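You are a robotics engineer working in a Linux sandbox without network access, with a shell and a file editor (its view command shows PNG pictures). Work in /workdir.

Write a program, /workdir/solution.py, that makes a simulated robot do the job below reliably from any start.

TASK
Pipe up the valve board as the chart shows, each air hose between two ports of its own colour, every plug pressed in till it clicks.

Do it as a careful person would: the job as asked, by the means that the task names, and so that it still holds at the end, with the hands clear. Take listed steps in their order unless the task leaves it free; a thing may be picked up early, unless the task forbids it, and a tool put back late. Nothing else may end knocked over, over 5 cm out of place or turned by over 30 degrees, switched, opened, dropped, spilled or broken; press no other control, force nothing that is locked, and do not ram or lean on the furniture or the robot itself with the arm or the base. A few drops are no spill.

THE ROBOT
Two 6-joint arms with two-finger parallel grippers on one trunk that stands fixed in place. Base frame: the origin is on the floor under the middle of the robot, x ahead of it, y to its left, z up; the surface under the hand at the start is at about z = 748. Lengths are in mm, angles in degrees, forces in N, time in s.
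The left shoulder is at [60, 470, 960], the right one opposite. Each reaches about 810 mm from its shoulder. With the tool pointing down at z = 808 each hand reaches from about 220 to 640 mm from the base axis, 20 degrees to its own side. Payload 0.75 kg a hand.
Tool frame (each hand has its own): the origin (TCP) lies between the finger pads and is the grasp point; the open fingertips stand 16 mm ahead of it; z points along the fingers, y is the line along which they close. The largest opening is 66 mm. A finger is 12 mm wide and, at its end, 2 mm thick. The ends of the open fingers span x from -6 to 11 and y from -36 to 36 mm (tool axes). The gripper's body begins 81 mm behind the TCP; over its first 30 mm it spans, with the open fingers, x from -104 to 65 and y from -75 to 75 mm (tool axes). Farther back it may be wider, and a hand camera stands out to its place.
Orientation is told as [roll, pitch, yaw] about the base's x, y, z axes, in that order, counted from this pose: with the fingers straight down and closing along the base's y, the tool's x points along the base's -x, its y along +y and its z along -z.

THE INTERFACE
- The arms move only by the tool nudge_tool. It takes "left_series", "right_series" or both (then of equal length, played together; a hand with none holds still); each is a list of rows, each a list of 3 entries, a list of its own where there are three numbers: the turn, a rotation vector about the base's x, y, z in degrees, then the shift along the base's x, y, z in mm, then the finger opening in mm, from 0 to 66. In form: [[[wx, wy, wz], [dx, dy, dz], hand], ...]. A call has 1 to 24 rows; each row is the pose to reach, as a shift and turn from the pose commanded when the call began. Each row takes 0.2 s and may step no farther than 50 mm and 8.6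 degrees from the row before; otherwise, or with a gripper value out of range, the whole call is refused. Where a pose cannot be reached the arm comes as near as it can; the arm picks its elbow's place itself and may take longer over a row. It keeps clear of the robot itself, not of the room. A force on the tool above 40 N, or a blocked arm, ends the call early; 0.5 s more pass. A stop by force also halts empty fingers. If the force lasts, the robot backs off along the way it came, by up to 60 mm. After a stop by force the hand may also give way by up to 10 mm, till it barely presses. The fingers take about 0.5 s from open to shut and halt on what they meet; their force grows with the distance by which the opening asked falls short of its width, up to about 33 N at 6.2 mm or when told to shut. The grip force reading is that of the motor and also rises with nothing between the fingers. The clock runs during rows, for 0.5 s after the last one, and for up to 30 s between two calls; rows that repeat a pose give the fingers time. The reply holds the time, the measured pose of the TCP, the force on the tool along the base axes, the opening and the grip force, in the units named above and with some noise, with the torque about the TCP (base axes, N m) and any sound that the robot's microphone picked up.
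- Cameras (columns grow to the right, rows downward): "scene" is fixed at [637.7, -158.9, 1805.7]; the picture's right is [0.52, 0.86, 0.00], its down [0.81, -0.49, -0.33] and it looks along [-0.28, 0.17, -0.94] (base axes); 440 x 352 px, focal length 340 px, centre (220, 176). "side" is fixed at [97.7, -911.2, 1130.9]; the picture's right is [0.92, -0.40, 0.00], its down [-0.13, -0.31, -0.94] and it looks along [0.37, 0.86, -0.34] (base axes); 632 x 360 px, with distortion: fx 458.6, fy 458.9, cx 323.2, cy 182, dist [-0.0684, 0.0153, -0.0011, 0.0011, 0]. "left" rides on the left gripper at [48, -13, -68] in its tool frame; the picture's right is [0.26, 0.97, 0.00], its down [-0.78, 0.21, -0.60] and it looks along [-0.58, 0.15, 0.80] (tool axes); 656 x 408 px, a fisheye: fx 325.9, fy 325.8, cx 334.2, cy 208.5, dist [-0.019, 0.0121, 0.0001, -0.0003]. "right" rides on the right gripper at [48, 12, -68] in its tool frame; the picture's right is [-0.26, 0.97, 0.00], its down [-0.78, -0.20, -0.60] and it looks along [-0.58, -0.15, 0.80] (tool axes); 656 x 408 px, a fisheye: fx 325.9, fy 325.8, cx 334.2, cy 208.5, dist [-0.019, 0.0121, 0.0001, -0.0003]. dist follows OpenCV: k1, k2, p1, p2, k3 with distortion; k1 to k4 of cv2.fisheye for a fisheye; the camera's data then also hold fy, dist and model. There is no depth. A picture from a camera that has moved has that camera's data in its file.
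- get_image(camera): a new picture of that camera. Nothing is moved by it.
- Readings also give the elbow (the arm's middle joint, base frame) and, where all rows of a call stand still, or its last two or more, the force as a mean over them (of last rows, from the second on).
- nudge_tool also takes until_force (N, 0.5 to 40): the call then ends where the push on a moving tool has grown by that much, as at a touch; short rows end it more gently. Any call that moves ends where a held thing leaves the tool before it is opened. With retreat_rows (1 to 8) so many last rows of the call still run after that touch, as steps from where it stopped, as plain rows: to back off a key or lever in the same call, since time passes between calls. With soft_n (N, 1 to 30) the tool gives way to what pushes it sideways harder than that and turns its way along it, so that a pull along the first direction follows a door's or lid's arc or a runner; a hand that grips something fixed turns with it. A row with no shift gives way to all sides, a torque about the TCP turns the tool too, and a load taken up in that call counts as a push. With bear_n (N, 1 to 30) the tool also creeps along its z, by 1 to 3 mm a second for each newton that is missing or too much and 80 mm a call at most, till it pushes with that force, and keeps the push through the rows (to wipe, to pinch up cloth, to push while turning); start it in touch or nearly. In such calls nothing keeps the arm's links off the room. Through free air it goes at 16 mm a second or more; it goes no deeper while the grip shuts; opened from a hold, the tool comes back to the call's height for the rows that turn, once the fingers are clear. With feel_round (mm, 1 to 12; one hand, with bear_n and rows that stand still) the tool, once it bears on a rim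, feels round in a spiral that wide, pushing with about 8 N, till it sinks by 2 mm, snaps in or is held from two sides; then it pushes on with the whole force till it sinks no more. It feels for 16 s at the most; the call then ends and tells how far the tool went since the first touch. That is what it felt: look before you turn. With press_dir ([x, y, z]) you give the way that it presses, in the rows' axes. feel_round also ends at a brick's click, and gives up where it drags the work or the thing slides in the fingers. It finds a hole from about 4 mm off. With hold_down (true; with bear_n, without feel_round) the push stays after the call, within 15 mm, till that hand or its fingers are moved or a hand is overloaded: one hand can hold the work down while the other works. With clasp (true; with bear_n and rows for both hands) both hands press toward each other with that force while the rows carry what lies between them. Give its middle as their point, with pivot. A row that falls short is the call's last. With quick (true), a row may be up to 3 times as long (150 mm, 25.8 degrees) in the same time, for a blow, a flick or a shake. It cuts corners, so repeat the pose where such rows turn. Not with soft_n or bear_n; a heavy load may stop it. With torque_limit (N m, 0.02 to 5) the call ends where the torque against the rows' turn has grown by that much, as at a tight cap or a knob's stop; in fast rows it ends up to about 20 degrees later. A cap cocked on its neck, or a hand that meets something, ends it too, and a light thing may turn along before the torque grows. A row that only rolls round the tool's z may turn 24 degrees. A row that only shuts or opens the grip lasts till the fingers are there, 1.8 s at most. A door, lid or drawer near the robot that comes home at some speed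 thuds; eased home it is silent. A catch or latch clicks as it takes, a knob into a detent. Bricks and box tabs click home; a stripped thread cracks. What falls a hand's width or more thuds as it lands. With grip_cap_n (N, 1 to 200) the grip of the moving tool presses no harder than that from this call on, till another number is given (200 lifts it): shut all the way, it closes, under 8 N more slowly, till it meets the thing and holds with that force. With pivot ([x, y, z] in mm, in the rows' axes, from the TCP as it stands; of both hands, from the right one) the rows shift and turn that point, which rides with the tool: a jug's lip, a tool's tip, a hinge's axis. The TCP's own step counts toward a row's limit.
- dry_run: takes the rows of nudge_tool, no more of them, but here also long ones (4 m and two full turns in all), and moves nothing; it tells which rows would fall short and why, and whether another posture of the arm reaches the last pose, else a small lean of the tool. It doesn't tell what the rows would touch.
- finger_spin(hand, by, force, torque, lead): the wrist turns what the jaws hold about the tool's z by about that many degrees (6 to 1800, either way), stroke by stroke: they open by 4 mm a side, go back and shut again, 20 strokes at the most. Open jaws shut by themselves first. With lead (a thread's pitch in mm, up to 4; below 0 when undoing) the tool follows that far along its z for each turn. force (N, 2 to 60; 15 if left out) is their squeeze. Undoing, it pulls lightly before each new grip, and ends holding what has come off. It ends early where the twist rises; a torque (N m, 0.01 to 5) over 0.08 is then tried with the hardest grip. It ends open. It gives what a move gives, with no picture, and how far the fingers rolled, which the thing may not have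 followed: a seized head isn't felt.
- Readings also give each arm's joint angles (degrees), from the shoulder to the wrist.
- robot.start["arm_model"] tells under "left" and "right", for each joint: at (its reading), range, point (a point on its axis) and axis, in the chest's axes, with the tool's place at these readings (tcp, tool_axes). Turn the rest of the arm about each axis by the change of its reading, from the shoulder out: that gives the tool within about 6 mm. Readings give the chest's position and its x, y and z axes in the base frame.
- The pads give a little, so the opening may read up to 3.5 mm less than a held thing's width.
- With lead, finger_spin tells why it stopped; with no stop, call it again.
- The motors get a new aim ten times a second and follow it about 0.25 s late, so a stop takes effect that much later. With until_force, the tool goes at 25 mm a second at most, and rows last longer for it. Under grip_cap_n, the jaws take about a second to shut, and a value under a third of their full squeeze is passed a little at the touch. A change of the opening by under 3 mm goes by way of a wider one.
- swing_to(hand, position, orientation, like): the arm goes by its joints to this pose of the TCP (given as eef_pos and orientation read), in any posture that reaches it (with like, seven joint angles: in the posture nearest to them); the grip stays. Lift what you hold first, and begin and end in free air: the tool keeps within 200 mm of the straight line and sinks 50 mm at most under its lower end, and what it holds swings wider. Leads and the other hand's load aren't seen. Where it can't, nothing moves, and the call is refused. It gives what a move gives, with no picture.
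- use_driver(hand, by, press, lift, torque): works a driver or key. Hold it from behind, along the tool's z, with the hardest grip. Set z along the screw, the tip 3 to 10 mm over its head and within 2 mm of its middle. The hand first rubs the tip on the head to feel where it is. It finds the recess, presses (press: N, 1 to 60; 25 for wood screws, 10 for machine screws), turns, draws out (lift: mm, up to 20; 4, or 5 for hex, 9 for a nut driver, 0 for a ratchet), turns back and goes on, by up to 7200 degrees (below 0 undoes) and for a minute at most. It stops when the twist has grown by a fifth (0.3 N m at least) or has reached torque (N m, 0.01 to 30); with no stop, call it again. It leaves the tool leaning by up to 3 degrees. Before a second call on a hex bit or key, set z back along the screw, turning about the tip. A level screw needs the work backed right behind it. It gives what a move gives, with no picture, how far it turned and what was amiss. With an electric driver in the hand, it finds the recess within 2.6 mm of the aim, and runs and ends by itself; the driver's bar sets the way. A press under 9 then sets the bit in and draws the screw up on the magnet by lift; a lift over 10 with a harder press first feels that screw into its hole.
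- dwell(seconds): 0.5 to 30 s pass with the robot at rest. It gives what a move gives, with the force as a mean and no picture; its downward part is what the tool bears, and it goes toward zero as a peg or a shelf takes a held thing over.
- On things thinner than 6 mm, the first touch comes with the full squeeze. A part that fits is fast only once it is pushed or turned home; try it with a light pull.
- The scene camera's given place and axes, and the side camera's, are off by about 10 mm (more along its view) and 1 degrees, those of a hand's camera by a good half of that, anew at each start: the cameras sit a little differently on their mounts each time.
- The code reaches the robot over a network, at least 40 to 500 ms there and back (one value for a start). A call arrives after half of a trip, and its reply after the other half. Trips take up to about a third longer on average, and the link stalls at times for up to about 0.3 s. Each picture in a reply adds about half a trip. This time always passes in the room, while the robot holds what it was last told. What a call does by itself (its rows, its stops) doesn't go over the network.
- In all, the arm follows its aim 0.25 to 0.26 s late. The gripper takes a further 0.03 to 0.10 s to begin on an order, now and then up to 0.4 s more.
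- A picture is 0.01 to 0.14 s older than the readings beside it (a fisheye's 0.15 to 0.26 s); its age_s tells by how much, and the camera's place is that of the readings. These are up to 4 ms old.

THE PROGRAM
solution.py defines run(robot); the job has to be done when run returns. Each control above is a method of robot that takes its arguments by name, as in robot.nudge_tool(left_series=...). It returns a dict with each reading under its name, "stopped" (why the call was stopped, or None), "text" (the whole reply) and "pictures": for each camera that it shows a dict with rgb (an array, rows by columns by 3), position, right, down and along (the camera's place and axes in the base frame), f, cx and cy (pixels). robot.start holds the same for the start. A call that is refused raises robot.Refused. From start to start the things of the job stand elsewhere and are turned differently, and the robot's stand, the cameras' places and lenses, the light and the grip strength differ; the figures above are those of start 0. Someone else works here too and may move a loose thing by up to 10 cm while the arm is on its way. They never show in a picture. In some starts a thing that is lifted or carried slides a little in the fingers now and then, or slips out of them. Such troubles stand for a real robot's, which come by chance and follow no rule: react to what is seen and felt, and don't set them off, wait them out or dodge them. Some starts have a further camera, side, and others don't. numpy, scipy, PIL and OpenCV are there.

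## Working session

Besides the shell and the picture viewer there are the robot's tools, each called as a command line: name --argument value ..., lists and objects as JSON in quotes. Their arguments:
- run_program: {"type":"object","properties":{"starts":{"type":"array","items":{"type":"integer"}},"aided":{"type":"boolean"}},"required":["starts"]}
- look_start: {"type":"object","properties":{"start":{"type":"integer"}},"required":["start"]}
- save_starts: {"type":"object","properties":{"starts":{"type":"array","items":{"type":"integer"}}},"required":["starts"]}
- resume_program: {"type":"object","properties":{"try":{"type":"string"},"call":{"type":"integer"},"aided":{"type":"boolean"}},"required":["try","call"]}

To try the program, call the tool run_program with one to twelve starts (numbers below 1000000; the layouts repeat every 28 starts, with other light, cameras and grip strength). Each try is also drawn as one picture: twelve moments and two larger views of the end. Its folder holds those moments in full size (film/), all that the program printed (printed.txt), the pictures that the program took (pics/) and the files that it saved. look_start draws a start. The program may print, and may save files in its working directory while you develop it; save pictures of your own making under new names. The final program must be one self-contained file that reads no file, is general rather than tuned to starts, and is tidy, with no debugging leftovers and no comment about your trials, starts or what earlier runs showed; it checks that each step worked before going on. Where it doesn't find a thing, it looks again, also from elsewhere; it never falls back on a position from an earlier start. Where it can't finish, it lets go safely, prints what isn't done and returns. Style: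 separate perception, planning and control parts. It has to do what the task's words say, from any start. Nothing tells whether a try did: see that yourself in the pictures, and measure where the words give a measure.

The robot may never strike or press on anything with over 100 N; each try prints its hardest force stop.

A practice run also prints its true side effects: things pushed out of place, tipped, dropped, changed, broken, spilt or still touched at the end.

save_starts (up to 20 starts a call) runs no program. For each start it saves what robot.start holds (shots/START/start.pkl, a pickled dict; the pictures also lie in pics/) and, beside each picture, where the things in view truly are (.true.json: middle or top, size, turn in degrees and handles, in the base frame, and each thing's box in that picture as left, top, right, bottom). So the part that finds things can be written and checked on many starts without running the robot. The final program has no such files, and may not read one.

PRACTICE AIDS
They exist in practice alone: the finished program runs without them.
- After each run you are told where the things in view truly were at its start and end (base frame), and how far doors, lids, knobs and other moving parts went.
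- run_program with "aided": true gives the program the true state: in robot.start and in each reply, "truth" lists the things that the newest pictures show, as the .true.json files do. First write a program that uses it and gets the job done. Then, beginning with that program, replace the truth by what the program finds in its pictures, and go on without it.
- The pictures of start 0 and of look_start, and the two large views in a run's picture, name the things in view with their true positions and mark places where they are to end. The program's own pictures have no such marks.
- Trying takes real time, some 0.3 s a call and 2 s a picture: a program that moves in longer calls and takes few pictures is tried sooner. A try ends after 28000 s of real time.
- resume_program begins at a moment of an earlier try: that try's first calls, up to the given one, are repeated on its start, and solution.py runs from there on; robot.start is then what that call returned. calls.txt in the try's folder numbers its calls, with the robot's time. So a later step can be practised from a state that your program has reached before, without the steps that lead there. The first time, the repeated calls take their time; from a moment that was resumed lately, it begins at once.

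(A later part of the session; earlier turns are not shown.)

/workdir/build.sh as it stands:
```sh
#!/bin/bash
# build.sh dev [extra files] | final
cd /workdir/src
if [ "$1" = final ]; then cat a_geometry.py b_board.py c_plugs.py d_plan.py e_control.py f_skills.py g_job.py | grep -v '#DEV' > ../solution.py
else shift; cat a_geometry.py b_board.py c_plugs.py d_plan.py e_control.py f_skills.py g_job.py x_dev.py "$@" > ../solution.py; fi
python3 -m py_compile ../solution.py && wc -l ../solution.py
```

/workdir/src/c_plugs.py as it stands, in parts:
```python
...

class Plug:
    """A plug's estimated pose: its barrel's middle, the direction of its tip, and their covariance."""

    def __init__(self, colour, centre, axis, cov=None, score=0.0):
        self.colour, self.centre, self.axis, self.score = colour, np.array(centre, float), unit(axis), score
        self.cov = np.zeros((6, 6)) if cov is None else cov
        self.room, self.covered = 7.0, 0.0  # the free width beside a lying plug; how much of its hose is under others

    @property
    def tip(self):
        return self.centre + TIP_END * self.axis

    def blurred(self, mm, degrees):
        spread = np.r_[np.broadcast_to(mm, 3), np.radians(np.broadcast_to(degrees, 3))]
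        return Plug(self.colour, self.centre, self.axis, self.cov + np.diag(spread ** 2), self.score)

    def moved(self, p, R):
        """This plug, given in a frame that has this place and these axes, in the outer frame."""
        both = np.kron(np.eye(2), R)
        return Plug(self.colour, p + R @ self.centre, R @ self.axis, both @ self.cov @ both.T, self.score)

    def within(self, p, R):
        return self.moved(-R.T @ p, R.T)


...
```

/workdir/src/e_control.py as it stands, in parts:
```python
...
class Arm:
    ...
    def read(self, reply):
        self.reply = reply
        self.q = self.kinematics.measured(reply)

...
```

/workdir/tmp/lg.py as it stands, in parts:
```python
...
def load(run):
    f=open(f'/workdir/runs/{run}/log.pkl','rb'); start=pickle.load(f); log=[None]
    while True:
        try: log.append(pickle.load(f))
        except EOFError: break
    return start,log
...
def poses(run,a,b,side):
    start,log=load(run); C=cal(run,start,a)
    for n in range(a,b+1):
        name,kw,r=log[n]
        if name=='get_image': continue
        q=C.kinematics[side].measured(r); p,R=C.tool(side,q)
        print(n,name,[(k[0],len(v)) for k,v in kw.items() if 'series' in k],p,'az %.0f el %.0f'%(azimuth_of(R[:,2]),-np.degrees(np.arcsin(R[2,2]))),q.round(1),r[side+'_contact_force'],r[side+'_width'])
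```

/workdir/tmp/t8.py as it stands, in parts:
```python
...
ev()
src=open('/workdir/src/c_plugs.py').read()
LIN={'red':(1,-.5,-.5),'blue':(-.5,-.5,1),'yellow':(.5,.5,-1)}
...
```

```bash
cd /workdir; sed -n 95,175p src/f_skills.py; cat tmp/lg.py; cat tmp/pv.py
```

```text
        beyond = (x > 50) & (out * y > 0) & ((past_chart < 0) | (np.abs(along_chart) > CHART_WIDTH / 2))
        return (out * y > 185) | beyond | (thorough & (x < -255))

    plugs = lying_plugs(views, calibration, room.seated, round_board)
    if plugs:
        corner = calibration.from_board([-400, out * 390, 0])[:2] - [0, 310]
        judge_plugs(plugs, table_maps(views, ground_grid(corner, corner + [680, 620], calibration.table_z + 5, 1)), corner)
    if thorough:
        plugs += [plug for plug in stray_plugs(views, calibration, room.seated)
                  if all(np.linalg.norm(plug.centre - other.centre) > 25 for other in plugs)]
    for p in plugs: say('  lying', p.colour, p.centre, round(azimuth_of(p.axis)), 'score %.2f' % p.score, p.room, round(p.covered, 2))  #DEV
    return plugs


def inspect(arm, ports):
    """Those of these ports in which this hand's camera sees a plug stand, from up to four sides."""
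    calibration, inward, plugged = arm.calibration, -OUTWARD[arm.side], set()
    for azimuth in (75, 35, 0, 105):
        doubtful = [port for port in ports if port not in plugged and inward * PORT_PLACE[port][1] < 50]
        if doubtful:
            target = np.mean([calibration.port(port) for port in doubtful], axis=0)
            orientations = [tool_axes(inward * (azimuth + turn), elevation, False) for turn in (0, -15, 15) for elevation in (85, 95)]
            with contextlib.suppress(Unreachable):
                arm.travel(viewing_posture(arm.room, arm.side, target, 330, orientations, gaze=45), width=66, hold=2)
                view = arm.look()
                plugged |= {port for port in ports if port not in plugged and seated_score(view, calibration, port) > 0.15}
    return plugged


def sight(view, plug, mm=1.0, degrees=1.0):
    """A plug's pose after one more picture, also if it has moved a little."""
    def sightings():
        yield from (track_plug(graded, plug.blurred(mm, degrees)) for graded in gradings(view))
        for graded in gradings(view):
            nearby = find_plugs(graded, plug.colour, lambda points: np.linalg.norm(points - plug.centre, axis=1) < 35)
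            yield from (fit_plug(graded, plug.blurred(8, 8), other) for other in nearby[:2])

    seen = None
    for count, found in enumerate(sightings()):
        seen = found if seen is None or found.score > seen.score + 0.05 else seen
        if seen.score > (0.45 if count < 2 else 0.3):
            break
    say('  sight', seen.centre, seen.axis, 'moved', seen.centre - plug.centre, 'score %.2f' % seen.score, count, 'truth', truth_near(seen))  #DEV
    if seen.score < 0.2:
        raise Trouble(f"the {plug.colour} plug isn't where it was")
    return seen


def reach(arm, p, R, width=None, step=8.0, tolerance=0.8):
    """Goes straight to a pose, and again if the tool comes to rest off it."""
    arm.line(p, R, width, step)
    arm.learn_friction()
    first = p - arm.pose[0]  #DEV
    for limit in (tolerance, 3 * tolerance):
        miss = p - arm.pose[0]
        if np.linalg.norm(miss) > limit:
            arm.line(p + 0.5 * miss, R, step=step)
    say('  reach miss', first, p - arm.pose[0], arm.friction[:, :3].ravel())  #DEV


def refit_hold(arm, view):
    """Updates where the held plug lies between the fingers."""
    seen = held_plug(view, arm.held)
    say('  hold', seen.centre, np.degrees(np.arctan2(seen.axis[:2], seen.axis[2])), 'tip', seen.tip, 'score %.2f' % seen.score, 'w', arm.opening)  #DEV
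    if seen.score > 0.15:
        arm.held = seen


def close_on(arm, plug, by_tip):
    """Shuts the fingers and notes what they hold."""
    arm.grip(0, rows=4)
    say('  closed', arm.opening, arm.reply[arm.side + '_finger_force'])  #DEV
    if not (2 if by_tip else 9.8) < arm.opening < 16:
        arm.grip(30)
        raise Trouble(f"the {arm.side} hand missed the {plug.colour} hose")
    held = plug.within(*arm.pose)
    arm.held, arm.by_tip = Plug(plug.colour, held.centre * [1, 0, 1], held.axis * [1, 0, 1]), by_tip
    if not by_tip:
        refit_hold(arm, arm.look())


exec(open('/workdir/tmp/dv.py').read())
def load(run):
    f=open(f'/workdir/runs/{run}/log.pkl','rb'); start=pickle.load(f); log=[None]
    while True:
        try: log.append(pickle.load(f))
        except EOFError: break
    return start,log
def cal(run,start,n=10**6):
    ns=sorted(int(os.path.basename(f)[:-4]) for f in glob.glob(f'/workdir/runs/{run}/state/*.pkl')); k=max([m for m in ns if m<=n] or ns[:1])
    st=pickle.load(open(f'/workdir/runs/{run}/state/{k}.pkl','rb'))
    C=Calibration(start,{k:Kinematics(start,k) for k in SIDES}); C.x=st['x']; C.cov=st['cov']; return C
def getview(C,log,n):
    _,kw,r=log[n]; c=kw['camera']; last=next(x[2] for x in log[n:0:-1] if x[0]!='get_image')
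    p=dict(r['pictures'][c]); p['rgb']=cv2.imdecode(p['rgb'],1)
    if c not in SIDES: return p['rgb']
    v=C.view(c,p,C.kinematics[c].measured(last)); v.width=last[c+'_width']; v.truth=r.get('truth'); return v
def poses(run,a,b,side):
    start,log=load(run); C=cal(run,start,a)
    for n in range(a,b+1):
        name,kw,r=log[n]
        if name=='get_image': continue
        q=C.kinematics[side].measured(r); p,R=C.tool(side,q)
        print(n,name,[(k[0],len(v)) for k,v in kw.items() if 'series' in k],p,'az %.0f el %.0f'%(azimuth_of(R[:,2]),-np.degrees(np.arcsin(R[2,2]))),q.round(1),r[side+'_contact_force'],r[side+'_width'])
exec(open('/workdir/tmp/lg.py').read())
run=sys.argv[1]; start,log=load(run); ims=[]
for n in map(int,sys.argv[2:]):
    while log[n][0]!='get_image': n+=1
    p=list(log[n][2]['pictures'].values())[0]; im=cv2.imdecode(p['rgb'],1)[...,::-1].copy()
    s=408/im.shape[0]; im=cv2.resize(im,None,fx=s,fy=s); o=np.zeros((408,656,3),np.uint8); w=min(656,im.shape[1]); x0=(im.shape[1]-w)//2; o[:,:w]=im[:,x0:x0+w]
    cv2.putText(o,'%d %s'%(n,log[n][1]['camera']),(5,20),0,0.6,(0,0,255),2); ims.append(o)
if len(ims)%2: ims.append(ims[0]*0)
cv2.imwrite('tmp/o.png',np.vstack([np.hstack(ims[i:i+2]) for i in range(0,len(ims),2)]))
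```

```bash
cd /workdir; grep -n "GRIP_POINT =\|def grip_spot" -A6 src/*.py | head -40; cat > tmp/q.py <<'E'
exec(open('/workdir/tmp/lg.py').read())
np.set_printoptions(precision=1,suppress=True)
poses('022_start170',211,217,'right')
poses('022_start192',141,147,'left')
for run,n in (('022_start170',215),('022_start192',145)):
    s,l=load(run); print(l[n][1]); print(l[n][2]['text'][:900])
E
python3 tmp/q.py; grep -h -A1 "at plug" runs/02[012]*/log.txt | grep -v '^--' | sed 's/  */ /g' | paste - - | awk '{print}' | cut -c1-150 | sed 's/\[ /[/g' | sort -t'[' -k3 | awk 'BEGIN{n=0}{n++}END{print n}'
```

```text
src/d_plan.py:16:GRIP_POINT = np.array([1.5, 0.0, 11.2])  # the middle of the fingers' pads
src/d_plan.py-17-# A plug is held by its barrel, or by its tip for the other hand to take it over: where along its axis ...
src/d_plan.py-18-BARREL_GRIP, TIP_GRIP = -1.5, 24.5
src/d_plan.py-19-SLANT, TIP_SLANT = 55.0, 80.0  # ... and at what angle to the fingers
src/d_plan.py-20-RELEASE_WIDTH = 22.0
src/d_plan.py-21-STANDOFF = 50.0  # from where a hand takes its last look at what it is to grip
src/d_plan.py-22-TETHER_SPANS = ((125, 220), (160, 205), (195, 180), (225, 150))  # from a port to its hose's free end: out and up
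--
src/d_plan.py:279:def grip_spot(plug, by_tip):
src/d_plan.py-280-    return plug.centre + (TIP_GRIP if by_tip else BARREL_GRIP) * plug.axis
src/d_plan.py-281-
src/d_plan.py-282-
src/d_plan.py-283-def upright(held, azimuth):
src/d_plan.py-284-    """The tool's axes that stand a held plug on its tip, the fingers pointing toward the azimuth."""
src/d_plan.py-285-    R = tool_axes(azimuth, 90 - slant_of(held), camera_up=False)
211 nudge_tool [('r', 13)] [ 453.5 -248.8  803.1] az 73 el 51 [ 15.   27.2 116.4  73.5  33.   63.1] [-9.3, -3.4, 3.6] 44.0
213 nudge_tool [('r', 5)] [ 453.9 -245.9  768.7] az 69 el 52 [ 16.6  31.9 116.7  81.9  28.2  57. ] [0.2, -0.8, 3.6] 26.1
214 nudge_tool [('r', 5)] [ 453.5 -245.2  754.3] az 70 el 52 [ 16.6  34.3 116.3  85.6  28.   52.7] [-9.0, -4.3, 10.0] 26.4
215 nudge_tool [('r', 1)] [ 453.3 -244.2  754.4] az 70 el 52 [ 16.7  34.4 116.1  85.4  28.2  52.8] [1.4, 1.4, 0.6] 18.6
216 swing_to [] [ 453.2 -244.5  754.3] az 70 el 52 [ 16.7  34.4 116.1  85.2  28.3  52.9] [-0.4, 0.0, -3.4] 18.6
217 swing_to [] [ 453.3 -244.4  754.4] az 70 el 52 [ 16.7  34.3 116.2  85.3  28.2  53. ] [0.2, -1.3, -2.6] 18.6
141 nudge_tool [('l', 24)] [458.5 150.7 804.4] az -96 el 52 [25.9 38.  93.4 51.7 47.5 75.1] [-13.3, 7.4, 3.5] 44.5
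143 nudge_tool [('l', 5)] [456.7 148.3 770. ] az -95 el 53 [26.7 42.  93.3 53.4 43.9 73.1] [-8.7, 5.9, 5.3] 26.5
144 nudge_tool [('l', 4)] [455.8 148.2 754.9] az -95 el 53 [26.8 44.  93.1 54.9 42.9 71. ] [-10.9, 7.3, 7.7] 26.7
145 nudge_tool [('l', 1)] [455.6 147.8 754.8] az -96 el 53 [26.8 44.  93.  54.9 43.  71. ] [-2.2, 0.8, -0.3] 19.0
146 swing_to [] [455.6 147.8 754.8] az -96 el 53 [26.8 44.  93.  54.8 43.  71. ] [-2.2, 0.4, -1.4] 19.0
147 swing_to [] [455.7 147.8 754.9] az -96 el 53 [26.8 44.  93.  54.8 43.  71. ] [-2.0, 0.6, -1.3] 19.0
{'right_series': [[[0.0, 0.0, 0.0], [0.0, 0.0, 0.0], 15.0]]}
time_s: 428.8
left_eef_pos: [302.1, 384.0, 1039.0]
left_orientation: [0.8, -20.2, -38.5]
left_contact_force: [-1.5, -0.4, -4.1]
left_mean force: [6.62, -2.24, -0.2]
left_torque: [-0.1, -0.36, 0.06]
left_width: 65.4
left_finger_force: 0.0
left_joint angles: [13.7, -31.8, 0.0, 125.6, 8.2, 67.7, -26.6]
left_elbow: [-43.7, 495.6, 1245.0]
right_eef_pos: [460.3, -251.7, 755.8]
right_orientation: [-0.3, 38.2, -114.1]
right_contact_force: [1.4, 1.4, 0.6]
right_mean force: [-10.95, -4.91, 12.47]
right_torque: [-0.3, -0.09, -0.09]
right_width: 18.6
right_finger_force: 0.0
right_joint angles: [16.7, 34.4, 0.0, 116.2, 85.4, 28.2, 52.8]
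right_elbow: [270.0, -408.9, 1173.1]
right joints allow a turn about the tool's z of: [120.0, -230.0]
chest position: [-0.0, 0.0, 960.0]
chest axes: [[1.0, 0.0, 0.0], [0.0, 1.0, 0.0], [0.0, 0.0, 1.0]]
stops so far: 1, the hardest at 40 N
stopped in row 1 (right hand):
{'left_series': [[[0.0, 0.0, 0.0], [0.0, 0.0, 0.0], 15.0]]}
time_s: 283.3
left_eef_pos: [454.1, 146.1, 754.1]
left_orientation: [1.4, 36.5, 86.3]
left_contact_force: [-2.2, 0.8, -0.3]
left_mean force: [-12.8, 9.78, 10.75]
left_torque: [0.07, -0.28, 0.24]
left_width: 19.0
left_finger_force: 0.1
left_joint angles: [26.8, 44.0, 0.0, 93.0, 54.9, 43.0, 71.0]
left_elbow: [282.8, 355.6, 1134.5]
right_eef_pos: [293.5, -386.1, 1037.7]
right_orientation: [-2.4, -16.8, 43.7]
right_contact_force: [0.4, 0.9, 1.8]
right_mean force: [6.33, 1.34, 0.09]
right_torque: [-0.13, 0.11, 0.02]
right_width: 65.7
right_finger_force: 0.0
right_joint angles: [15.1, -31.6, 0.0, 125.0, 6.1, 70.8, -29.5]
right_elbow: [-42.2, -497.8, 1246.6]
left joints allow a turn about the tool's z of: [240.0, -100.0]
chest position: [-0.1, -0.0, 959.9]
chest axes: [[1.0, 0.0, 0.0], [0.0, 1.0, 0.0], [0.0, 0.0, 1.0]]
stops so far: 1, the hardest at 40 N
stopped in row 1 (left hand): the force
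268
```

```bash
cd /workdir; cat > tmp/q.py <<'E'
exec(open('/workdir/tmp/lg.py').read())
np.set_printoptions(precision=1,suppress=True)
poses('022_start175',464,490,'left')
E
python3 tmp/q.py; python3 tmp/pv.py 022_start175 439 443;  W=200 tmp/L 022_start177 139 156; W=200 tmp/L 022_start177 295 335;  W=200 tmp/L 022_start187 464 474;
```

```text
464 nudge_tool [('l', 2)] [530.2   9.4 836. ] az -90 el 35 [ 32.1  56.4  57.9  65.9  49.9 -97.5] [17.7, -10.8, -5.9] 12.1
465 nudge_tool [('l', 3)] [532.2   8.8 832. ] az -90 el 35 [ 32.1  57.1  57.2  65.9  49.6 -97.4] [-17.1, 11.6, 5.1] 12.1
466 nudge_tool [('l', 2)] [532.5   8.7 829.9] az -90 el 35 [ 32.   57.3  57.5  66.9  49.3 -98.2] [11.5, -7.0, 6.9] 12.1
467 nudge_tool [('l', 2)] [532.4   9.2 827.4] az -90 el 35 [ 32.   57.6  57.2  66.3  49.4 -98.1] [-7.4, 2.3, 10.0] 12.1
468 nudge_tool [('l', 2)] [532.4  10.2 826.7] az -90 el 35 [ 31.9  57.6  57.5  66.8  49.5 -98.4] [12.1, -11.5, 8.8] 11.8
469 nudge_tool [('l', 2)] [532.7  10.2 826.3] az -90 el 35 [ 31.9  57.6  57.5  66.9  49.3 -98.3] [3.8, -1.5, 15.3] 11.7
470 nudge_tool [('l', 2)] [532.5  10.1 825.7] az -90 el 35 [ 31.9  57.7  57.6  66.9  49.3 -98.7] [10.7, -7.3, 15.3] 11.6
471 nudge_tool [('l', 2)] [532.4   9.7 825.6] az -90 el 35 [ 32.   57.7  57.5  66.7  49.2 -98.6] [-2.7, 9.6, 19.3] 11.6
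472 nudge_tool [('l', 2)] [533.3  10.4 825.3] az -90 el 35 [ 31.8  58.1  56.7  66.3  49.9 -97.6] [-14.3, 2.0, 18.7] 11.6
473 nudge_tool [('l', 2)] [531.4  11.6 825.4] az -89 el 36 [ 32.1  56.8  59.   66.7  48.2 -99.6] [28.6, -13.9, 4.7] 11.1
474 nudge_tool [('l', 2)] [532.1  12.  824.8] az -89 el 35 [ 31.8  57.3  58.4  67.1  49.  -99.4] [-9.4, 1.5, 18.2] 11.1
475 nudge_tool [('l', 2)] [532.3  11.5 824.9] az -90 el 36 [ 31.9  57.6  57.6  66.3  49.5 -98.4] [-12.1, 13.3, 24.0] 11.1
476 nudge_tool [('l', 3)] [532.4  11.7 825.4] az -90 el 35 [ 31.8  57.6  57.5  66.3  49.6 -98.7] [2.9, -0.6, -0.8] 11.0
477 nudge_tool [('l', 2)] [532.   11.9 826. ] az -90 el 36 [ 31.8  57.4  57.8  66.3  49.5 -98.8] [30.5, -18.7, -15.1] 11.0
478 nudge_tool [('l', 2)] [531.9  11.9 826.3] az -90 el 36 [ 31.8  57.4  57.8  66.3  49.5 -98.9] [-6.2, 2.0, 0.5] 11.0
479 swing_to [] [532.   11.8 826.4] az -90 el 36 [ 31.8  57.4  57.8  66.3  49.5 -98.9] [-5.7, 3.9, -0.6] 11.0
480 swing_to [] [531.9  11.8 826.4] az -90 el 36 [ 31.9  57.3  57.8  66.2  49.5 -98.9] [-6.2, 4.3, -2.2] 11.0
483 nudge_tool [('l', 13), ('r', 13)] [529.4  13.4 834.7] az -90 el 36 [ 31.9  55.9  58.9  65.5  49.8 -98.3] [-17.0, 11.3, 4.3] 11.0
484 swing_to [] [530.1  13.1 835. ] az -90 el 36 [ 31.9  55.9  58.7  65.6  49.7 -98.5] [0.3, -0.8, -1.9] 11.0
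485 swing_to [] [530.1  13.1 835.2] az -90 el 36 [ 31.9  55.9  58.7  65.5  49.8 -98.5] [0.5, -1.1, -2.4] 11.0
488 nudge_tool [('l', 16), ('r', 16)] [ 420.4   85.2 1138.6] az -91 el 48 [ 34.1  16.8  62.   37.6  76.1 -58.9] [18.3, -12.2, 7.2] 11.0
489 nudge_tool [('l', 15), ('r', 15)] [ 384.1  123.7 1080.4] az -85 el 52 [ 34.7   4.7  88.2  34.6  63.2 -61.5] [14.0, -8.9, 5.3] 11.0
490 nudge_tool [('r', 18), ('l', 18)] [ 391.2  -59.5 1044.8] az -35 el 35 [ 65.1  24.6  73.8 -38.9  37.2  50.6] [-6.7, 16.4, -2.0] 10.9
[139 254s] choice 2.0 ('2B', 'DOOR B') right [545.96 -290.48 747.13]
[139 254s] choice 2.1 ('2B', 'DOOR B') right [588.73 -275.2 747.36]
[139 254s] choice 7.2 ('2B', 'DOOR B') right [323.62 -330.15 745.18]
[139 254s] LINK ('2B', 'DOOR B') ('right', 'left') right [545.96 -290.48 747.13]
[141 260s] sight [545.18 -290.87 746.57] [-0.35 0.94 -0.02] moved [-0.78 -0.39 -0.55] score 0.82 0 truth ([-212.0, -37.6, -0.3], 89)
[142 261s] reach miss [0.76 0.2 0.35] [0.76 0.2 0.35] [0. -0.04 -0.08 -0.05 0.09 -0.04]
[143 263s] at plug [3.63 -0.4 11.9] F [-17.3 -2.5 3.4] [-16.3 -1.8 5.2]
[145 265s] closed 12.4 33.1
[146 265s] hold [2.84 0.83 12.21] [56.36 -2.08] tip [26.15 0.27 27.72] score 0.55 w 12.4
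[149 270s] TROUBLE something holds the right arm back
[295 529s] choice -0.9 ('3B', 'CLAMP B') right [291. -336.23 747.45]
[295 529s] choice -0.2 ('3B', 'CLAMP B') right [323.42 -329.63 745.06]
[295 529s] choice 11.6 ('3B', 'CLAMP B') left [524.62 266.05 747.69]
[295 529s] LINK ('3B', 'CLAMP B') ('right', 'left') right [291. -336.23 747.45]
[297 535s] sight [290.72 -336.28 747.35] [-0.46 0.88 0.1] moved [-0.28 -0.05 -0.09] score 0.78 0 truth ([5.4, 0.3, -0.3], 96)
[298 537s] reach miss [-0.76 0.15 0.54] [-0.76 0.15 0.54] [0. -0.08 -0.02 0. -0.01 -0.01]
[299 538s] at plug [3.57 -0.57 11.75] F [-6.9 -1.4 6.1] [-5.4 -1.6 9.6]
[301 540s] closed 12.5 32.8
[302 540s] hold [2.78 0.69 12.35] [55.4 -0.56] tip [25.83 0.53 28.25] score 0.59 w 12.5
[309 559s] snared 0
[325 592s] TROUBLE the yellow hose doesn't hang free
[464 940s] choice 9.0 ('1A', 'SHUTTLE A') left [653.1 213.02 748.99]
[464 940s] choice 10.5 ('1A', 'SHUTTLE A') left [638.82 219.99 750.33]
[464 940s] LINK ('1A', 'SHUTTLE A') ('left', 'right') left [653.1 213.02 748.99]
[466 946s] sight [653. 212.35 748.42] [0.01 -1. 0.08] moved [-0.1 -0.67 -0.56] score 0.45 2 truth ([-185.1, -160.4, 53.8], 1)
[467 948s] reach miss [0.92 -0.46 -0.8] [0.92 -0.46 -0.8] [0.01 -0.01 -0.25 0.06 0.08 0.1]
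[468 950s] short 8.147638639377766
[469 952s] at plug [-4.13 8.62 15.85] F [-20.9 4.4 6.9] [-17. 3.9 12.6]
[472 956s] closed 0.0 25.2
[473 958s] TROUBLE the left hand missed the blue hose
```

View /workdir/tmp/o.png

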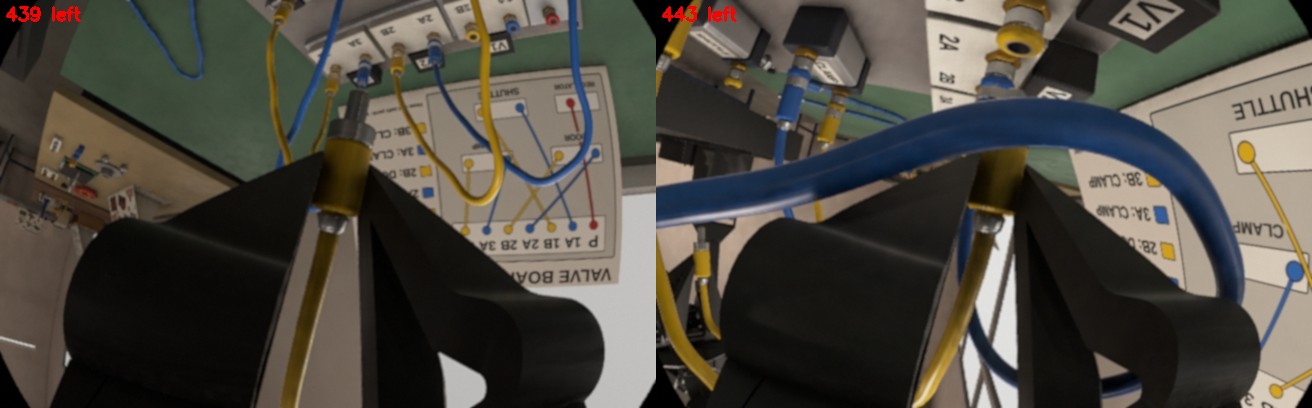

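```bash
cd /workdir; python3 - <<'E'
import re,ast
src=open('src/c_plugs.py').read()
for name in ('fit_plug','track_plug','held_plug','gradings'):
    m=re.search(r'^def %s\(.*?(?=^def |^class |\Z)'%name,src,re.S|re.M)
    if m: print(m.group(0))
m=re.search(r'^class Plug.*?(?=^def |^class |\Z)',src[src.index('class Plug'):][0:],re.S|re.M)
i=src.index('class Plug'); print(src[i:i+1800])
E
```

```text
def fit_plug(camera, prior, first=None, reaches=(3.0, 2.0, 1.2, 0.8, 0.7), shaded=False):
    """Updates a plug's pose on its edges in a picture; first is where to begin, if not at the prior."""
    first = first or prior
    x0, x = np.r_[prior.centre, prior.axis], np.r_[first.centre, first.axis]
    knowledge = np.linalg.inv(prior.cov)
    share, tint, grey = colour_maps(camera, prior.colour)[1], blend(camera, prior.colour), blend(camera, "grey")
    for reach in reaches:
        points, out, coloured = plug_edges(camera, x[:3], x[3:])
        pixels = camera.project(points)
        scale = camera.f[0] / np.linalg.norm(x[:3] - camera.p)
        normals = unit(camera.project(points + out) - pixels)
        span = float(np.clip(np.round(reach * scale), 2, 12))
        off, fall = np.where(coloured, falling_edges(tint if reach < 1 else 200 * share, pixels, normals, span),
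                             contrast_edges(grey, pixels, normals, span))
        seen = unhidden(camera, points)
        usual = np.where(coloured, max(np.percentile(fall[coloured], 50), 4), 16)
        strength = np.clip(fall / usual, 0, 1) ** 2 * seen * np.where(coloured, 1, 0.5 * (reach < 1.5))
        arms, normals3 = points - x[:3], np.stack([np.sum((camera.project(points + 0.1 * e) - pixels) * normals, axis=1) * 10
                                                   for e in np.eye(3)], axis=1)
        # A change of the axis turns the plug about its barrel's middle.
        jacobian = np.c_[normals3, np.cross(np.cross(arms, normals3), x[3:])]
        step, sigma = np.zeros(6), 0.45 + 0.05 * scale
        for gate in (span, 2 * sigma, 1.5 * sigma):
            weight = strength / sigma ** 2 / (1 + ((off - jacobian @ step) / gate) ** 2) ** 2
            information = knowledge + jacobian.T @ (jacobian * weight[:, None])
            step = np.linalg.solve(information, jacobian.T @ (weight * off) + knowledge @ (x0 - x))
        x = np.r_[x[:3] + step[:3], unit(x[3:] + step[3:])]
    agrees = np.minimum(strength * 4, 1) * (np.abs(off - jacobian @ step) < 2 * sigma)
    rim = agrees[coloured].sum() / max(seen[coloured].sum(), 16)
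    steel = (agrees[~coloured].sum() + 1) / (seen[~coloured].sum() + 2)
    score = plug_scores(camera, prior.colour, x[None, :3], x[None, 3:], shaded)[0] * rim * (0.6 + 0.4 * steel)
    return Plug(prior.colour, x[:3], x[3:], np.linalg.inv(information), score)



def track_plug(camera, prior):
    """Updates a plug's pose on a picture in which it may lie some millimetres from where it is expected."""
    across, _ = view_frame(camera, prior.centre, prior.axis)
    ray = unit(prior.centre - camera.p)
    steps = np.array(list(itertools.product(np.arange(-8, 8.1, 2), np.arange(-8, 8.1, 2), (-10, 0, 10))))
    centres = prior.centre + steps[:, :2] @ [across, np.cross(ray, across)]
    axes = unit(prior.axis + np.outer(np.radians(steps[:, 2]), across))
    best = np.argmax(plug_scores(camera, prior.colour, centres, axes) - 0.003 * np.abs(steps).sum(axis=1))
    return fit_plug(camera, prior, Plug(prior.colour, centres[best], axes[best]))



def held_plug(camera, held):
    """Where a plug lies between the fingers, in the tool's frame; it may have slid or turned since it was last seen."""
    closing = np.array([0.0, 1.0, 0.0])
    centre, axis = held.centre * [1, 0, 1], unit(held.axis * [1, 0, 1])
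    square = np.cross(closing, axis)
    steps = np.array(list(itertools.product(np.arange(-9, 9.1, 1.5), (-6, -3, 0, 3, 6), (-1, 0, 1))))
    centres = centre + steps @ [axis, square, closing]
    p, R = camera.tool

    def fitted(turn, doubt):
        prior = Plug(held.colour, centre, axis).blurred((4, 0.7, 4), (0.1, 1.5, 0.1))
        prior.cov[3:, 3:] += np.radians(doubt) ** 2 * np.outer(square, square)
        turned = R @ rot(turn * closing) @ axis
        scores = plug_scores(camera, held.colour, p + centres @ R.T, np.tile(turned, (len(steps), 1)), shaded=True)
        first = Plug(held.colour, p + R @ centres[np.argmax(scores - 0.004 * np.abs(steps) @ [1, 2, 3])], turned)
        return fit_plug(camera, prior.moved(p, R), first, (2.0, 1.2, 0.8, 0.7, 0.7), shaded=True).within(p, R)

    steady, turned = fitted(0, 2), max((fitted(turn, 12) for turn in range(-36, 37, 12)), key=lambda plug: plug.score)
    return turned if turned.score > max(steady.score + 0.08, 0.3) and angle_between(turned.axis, axis) > 8 else steady



def gradings(camera):
    """A picture, and the same with only its stronger colours: a plug in the air may be seen against furniture of its hue."""
    return [camera] + [camera.changed(pale=pale, cache={}) for pale in (0.12, 0.24)]



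class Plug:
    """A plug's estimated pose: its barrel's middle, the direction of its tip, and their covariance."""

    def __init__(self, colour, centre, axis, cov=None, score=0.0):
        self.colour, self.centre, self.axis, self.score = colour, np.array(centre, float), unit(axis), score
        self.cov = np.zeros((6, 6)) if cov is None else cov
        self.room, self.covered = 7.0, 0.0  # the free width beside a lying plug; how much of its hose is under others

    @property
    def tip(self):
        return self.centre + TIP_END * self.axis

    def blurred(self, mm, degrees):
        spread = np.r_[np.broadcast_to(mm, 3), np.radians(np.broadcast_to(degrees, 3))]
        return Plug(self.colour, self.centre, self.axis, self.cov + np.diag(spread ** 2), self.score)

    def moved(self, p, R):
        """This plug, given in a frame that has this place and these axes, in the outer frame."""
        both = np.kron(np.eye(2), R)
        return Plug(self.colour, p + R @ self.centre, R @ self.axis, both @ self.cov @ both.T, self.score)

    def within(self, p, R):
        return self.moved(-R.T @ p, R.T)


def unhidden(camera, points):
    """Which points the picture shows, past the hand's own wedge-shaped fingers."""
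    p, R = camera.tool
    eye, rays = (camera.p - p) @ R, (points - camera.p) @ R
    shown = camera.shows(camera.project(points), 2)
    for sign in (1, -1):
        faces = np.array([(0, 0, 1), (0, 0, -1), (-1, 0, 0.1), (1, 0, 0.235), (0, -sign, 0), (0, sign, 0.33)])
        limits = np.array([16, 60, 3.6, 11.8, -camera.width / 2 - 1, camera.width / 2 + 8.3])
        slopes = rays @ faces.T + 1e-9
        crossings = (limits - faces @ eye) / slopes
        shown &= np.where(slopes < 0, crossings, 0).max(axis=-1) > np.where(slopes > 0, crossings, 1).min(
```

```bash
cd /workdir; cat > tmp/hs.py <<'E'
import re,glob,numpy as np
np.set_printoptions(precision=1,suppress=True)
rows=[]
for f in sorted(glob.glob('runs/02[0-9]_*/log.txt')):
    L=open(f).read().splitlines(); cur=None
    for i,l in enumerate(L):
        if ' hover ' in l and ' hold ' in ' '.join(L[i-2:i]):
            h=[x for x in L[i-3:i] if ' hold ' in x][-1]
            c=np.array(re.findall(r'hold \[([^\]]*)\]',h)[0].split(),float); sc=float(re.findall(r'score (\S+)',h)[0])
            tries=0;ok=None;presses=0
            for m in L[i+1:]:
                if ' try ' in m: tries+=1; last=re.findall(r'try (\S+ \S+)',m)[0]
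                if ' push ' in m: presses+=1
                if 'TROUBLE' in m: ok=False;break
                if ' hover ' in m: ok='again';break
                if 'SEAT' in m or 'LINK' in m or 'END' in m: ok=True;break
            rows.append((f[5:-8],l.split()[0][1:],l.split('hover')[1].split()[:3],c,sc,tries,last if tries else '',ok,presses))
print(len(rows))
z=np.array([r[3] for r in rows]); print(np.percentile(z,[1,5,50,95,99],axis=0))
print(np.bincount([r[5] for r in rows]), np.percentile([r[4] for r in rows],[1,5,25,50]))
for r in rows:
    if r[5]>2 or r[7] is not True or r[3][2]>15: print(*r)
E
python3 tmp/hs.py
```

```text
521
[[-0.  -1.   7.6]
 [ 1.  -0.7  8.5]
 [ 3.5  0.1 11. ]
 [ 5.9  1.  13.6]
 [ 7.1  1.2 15.7]]
[  7 467  28  15   4] [0.1 0.2 0.3 0.4]
020_start121 107 ['DOOR', 'A', '-80'] [ 2.2  0.3 12.6] 0.52 3 0.3 0.0 True 10
020_start121 441 ['1B', '-90', 'ports'] [-0.7 -0.  14.4] 0.44 4 2.5 0.0 True 11
020_start123 415 ['3B', '90', 'ports'] [0.8 0.5 9. ] 0.33 0  again 0
020_start123 514 ['1A', '-80', 'ports'] [-0.2  0.2 15.3] 0.37 1 -1.7 0.0 True 5
020_start124 198 ['DOOR', 'B', '-10'] [ 2.5 -0.4 13.6] 0.72 0  again 0
020_start131 638 ['SHUTTLE', 'A', '10'] [6.5 0.8 8.5] 0.38 3 0.3 0.0 True 9
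020_start132 557 ['SHUTTLE', 'B', '10'] [ 2.1  1.6 13.3] 0.32 0  again 0
020_start134 366 ['CLAMP', 'B', '-40'] [ 6.8 -0.  10.6] 0.53 1 -1.7 0.0 False 4
020_start134 489 ['SHUTTLE', 'A', '20'] [ 3.7  0.5 10.7] 0.22 1 -1.7 0.0 False 4
020_start134 624 ['REGULATOR', '20', 'ports'] [ 5.7  0.6 10.1] 0.42 1 -1.7 0.0 False 4
020_start134 999 ['1B', '-80', 'ports'] [ 4.8 -0.1  9.7] 0.03 1 -1.7 0.0 False 0
020_start134 1012 ['1B', '-80', 'ports'] [ 4.4 -0.  10. ] 0.07 1 -1.7 0.0 False 0
020_start134 1043 ['1B', '-80', 'ports'] [ 4.8 -0.1  8.5] 0.08 1 -1.7 0.0 False 0
020_start134 1056 ['1B', '-80', 'ports'] [ 5.  -0.1  8.2] 0.08 1 -1.7 0.0 False 0
020_start134 1088 ['1B', '-80', 'ports'] [ 5.5 -1.4  9.7] 0.04 1 -1.7 0.0 False 0
020_start134 1100 ['1B', '-80', 'ports'] [ 0.8 -1.  14.7] 0.04 1 -1.7 0.0 False 0
020_start135 593 ['P', '-90', 'ports'] [ 2.8 -0.3 12.9] 0.35 3 0.3 0.0 True 8
020_start135 620 ['REGULATOR', '40', 'ports'] [8.6 0.7 2.4] 0.47 0  False 0
020_start136 438 ['CLAMP', 'B', '70'] [ 3.1  0.5 15. ] 0.22 1 -1.7 0.0 True 6
021_start146 443 ['SHUTTLE', 'B', '20'] [ 1.2  0.6 15.9] 0.27 1 -1.7 0.0 True 6
021_start146 512 ['1A', '-90', 'ports'] [ 2.5  0.3 13.1] 0.38 3 0.3 0.0 True 9
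021_start156 456 ['1B', '-90', 'ports'] [ 4.5 -0.6  9.1] 0.54 2 -3.7 0.0 False 14
021_start156 488 ['1B', '-80', 'ports'] [ 4.1 -0.6  8.7] 0.46 1 -1.7 0.0 False 13
021_start158 113 ['DOOR', 'A', '-80'] [ 0.5 -0.1 16.6] 0.52 2 -3.7 0.0 False 6
021_start158 135 ['DOOR', 'A', '-90'] [ 1.6  0.1 15.9] 0.64 0  again 0
021_start158 137 ['DOOR', 'A', '-90'] [ 1.8  0.1 15.5] 0.29 3 0.3 0.0 True 9
021_start158 287 ['DOOR', 'B', '-10'] [ 4.3 -0.  12.1] 0.54 3 0.3 0.0 True 9
021_start158 742 ['1A', '-90', 'ports'] [ 2.6  0.  11.7] 0.48 1 -1.7 0.0 False 4
021_start166 193 ['DOOR', 'B', '-10'] [ 0.2  0.4 11.8] 0.49 4 2.5 0.0 True 12
022_start171 108 ['DOOR', 'A', '-80'] [ 1.7 -0.2 14.4] 0.41 3 0.3 0.0 True 10
022_start173 200 ['DOOR', 'B', '-10'] [ 1.2 -0.3 10.8] 0.62 0  again 0
022_start175 108 ['DOOR', 'A', '-90'] [ 1.   0.4 16.4] 0.27 3 0.3 0.0 True 10
022_start175 203 ['DOOR', 'B', '-10'] [ 1.4  0.3 13.9] 0.2 4 2.5 0.0 True 11
022_start175 443 ['1B', '-90', 'ports'] [-0.5  1.5 17.2] 0.29 4 2.5 0.0 False 17
022_start179 672 ['P', '-90', 'ports'] [ 2.2 -0.1 14. ] 0.34 3 0.3 0.0 True 8
022_start185 199 ['DOOR', 'B', '-10'] [ 3.1  0.2 12.8] 0.56 3 0.3 0.0 True 9
022_start185 288 ['CLAMP', 'A', '-10'] [ 3.3 -0.4 15.2] 0.55 1 -1.7 0.0 True 4
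022_start185 441 ['SHUTTLE', 'B', '10'] [ 3.  -0.5 12.9] 0.27 3 0.3 0.0 True 10
022_start187 538 ['1A', '-80', 'ports'] [ 0.7  0.2 15.8] 0.35 1 -1.7 0.0 True 5
022_start187 621 ['P', '-80', 'ports'] [ 1.4  0.5 14.7] 0.38 2 -3.7 0.0 False 6
022_start187 643 ['P', '-70', 'ports'] [ 3.4  0.2 13.3] 0.61 3 0.3 0.0 True 9
022_start189 268 ['CLAMP', 'A', '-20'] [ 5.1  0.6 11.4] 0.31 3 0.3 0.0 True 9
022_start189 504 ['1A', '-90', 'ports'] [ 3.4  0.4 13. ] 0.27 3 0.3 0.0 True 9
022_start189 625 ['REGULATOR', '60', 'ports'] [2.8 0.4 9.3] 0.7 0  False 0
022_start195 112 ['DOOR', 'A', '-90'] [ 2.9  0.4 12.9] 0.24 3 0.3 0.0 True 9
```

```bash
cd /workdir; cp -r src old/src_022; ./build.sh final; cp solution.py old/final_023.py; grep -n "DEV\|say(\|truth\|open(\|pickle" solution.py | head; python3 -m pyflakes solution.py 2>/dev/null | head; df -h /workdir | tail -1
```

```text
2353 ../solution.py
/dev/vda        252G  5.4G   76G   7% /
```

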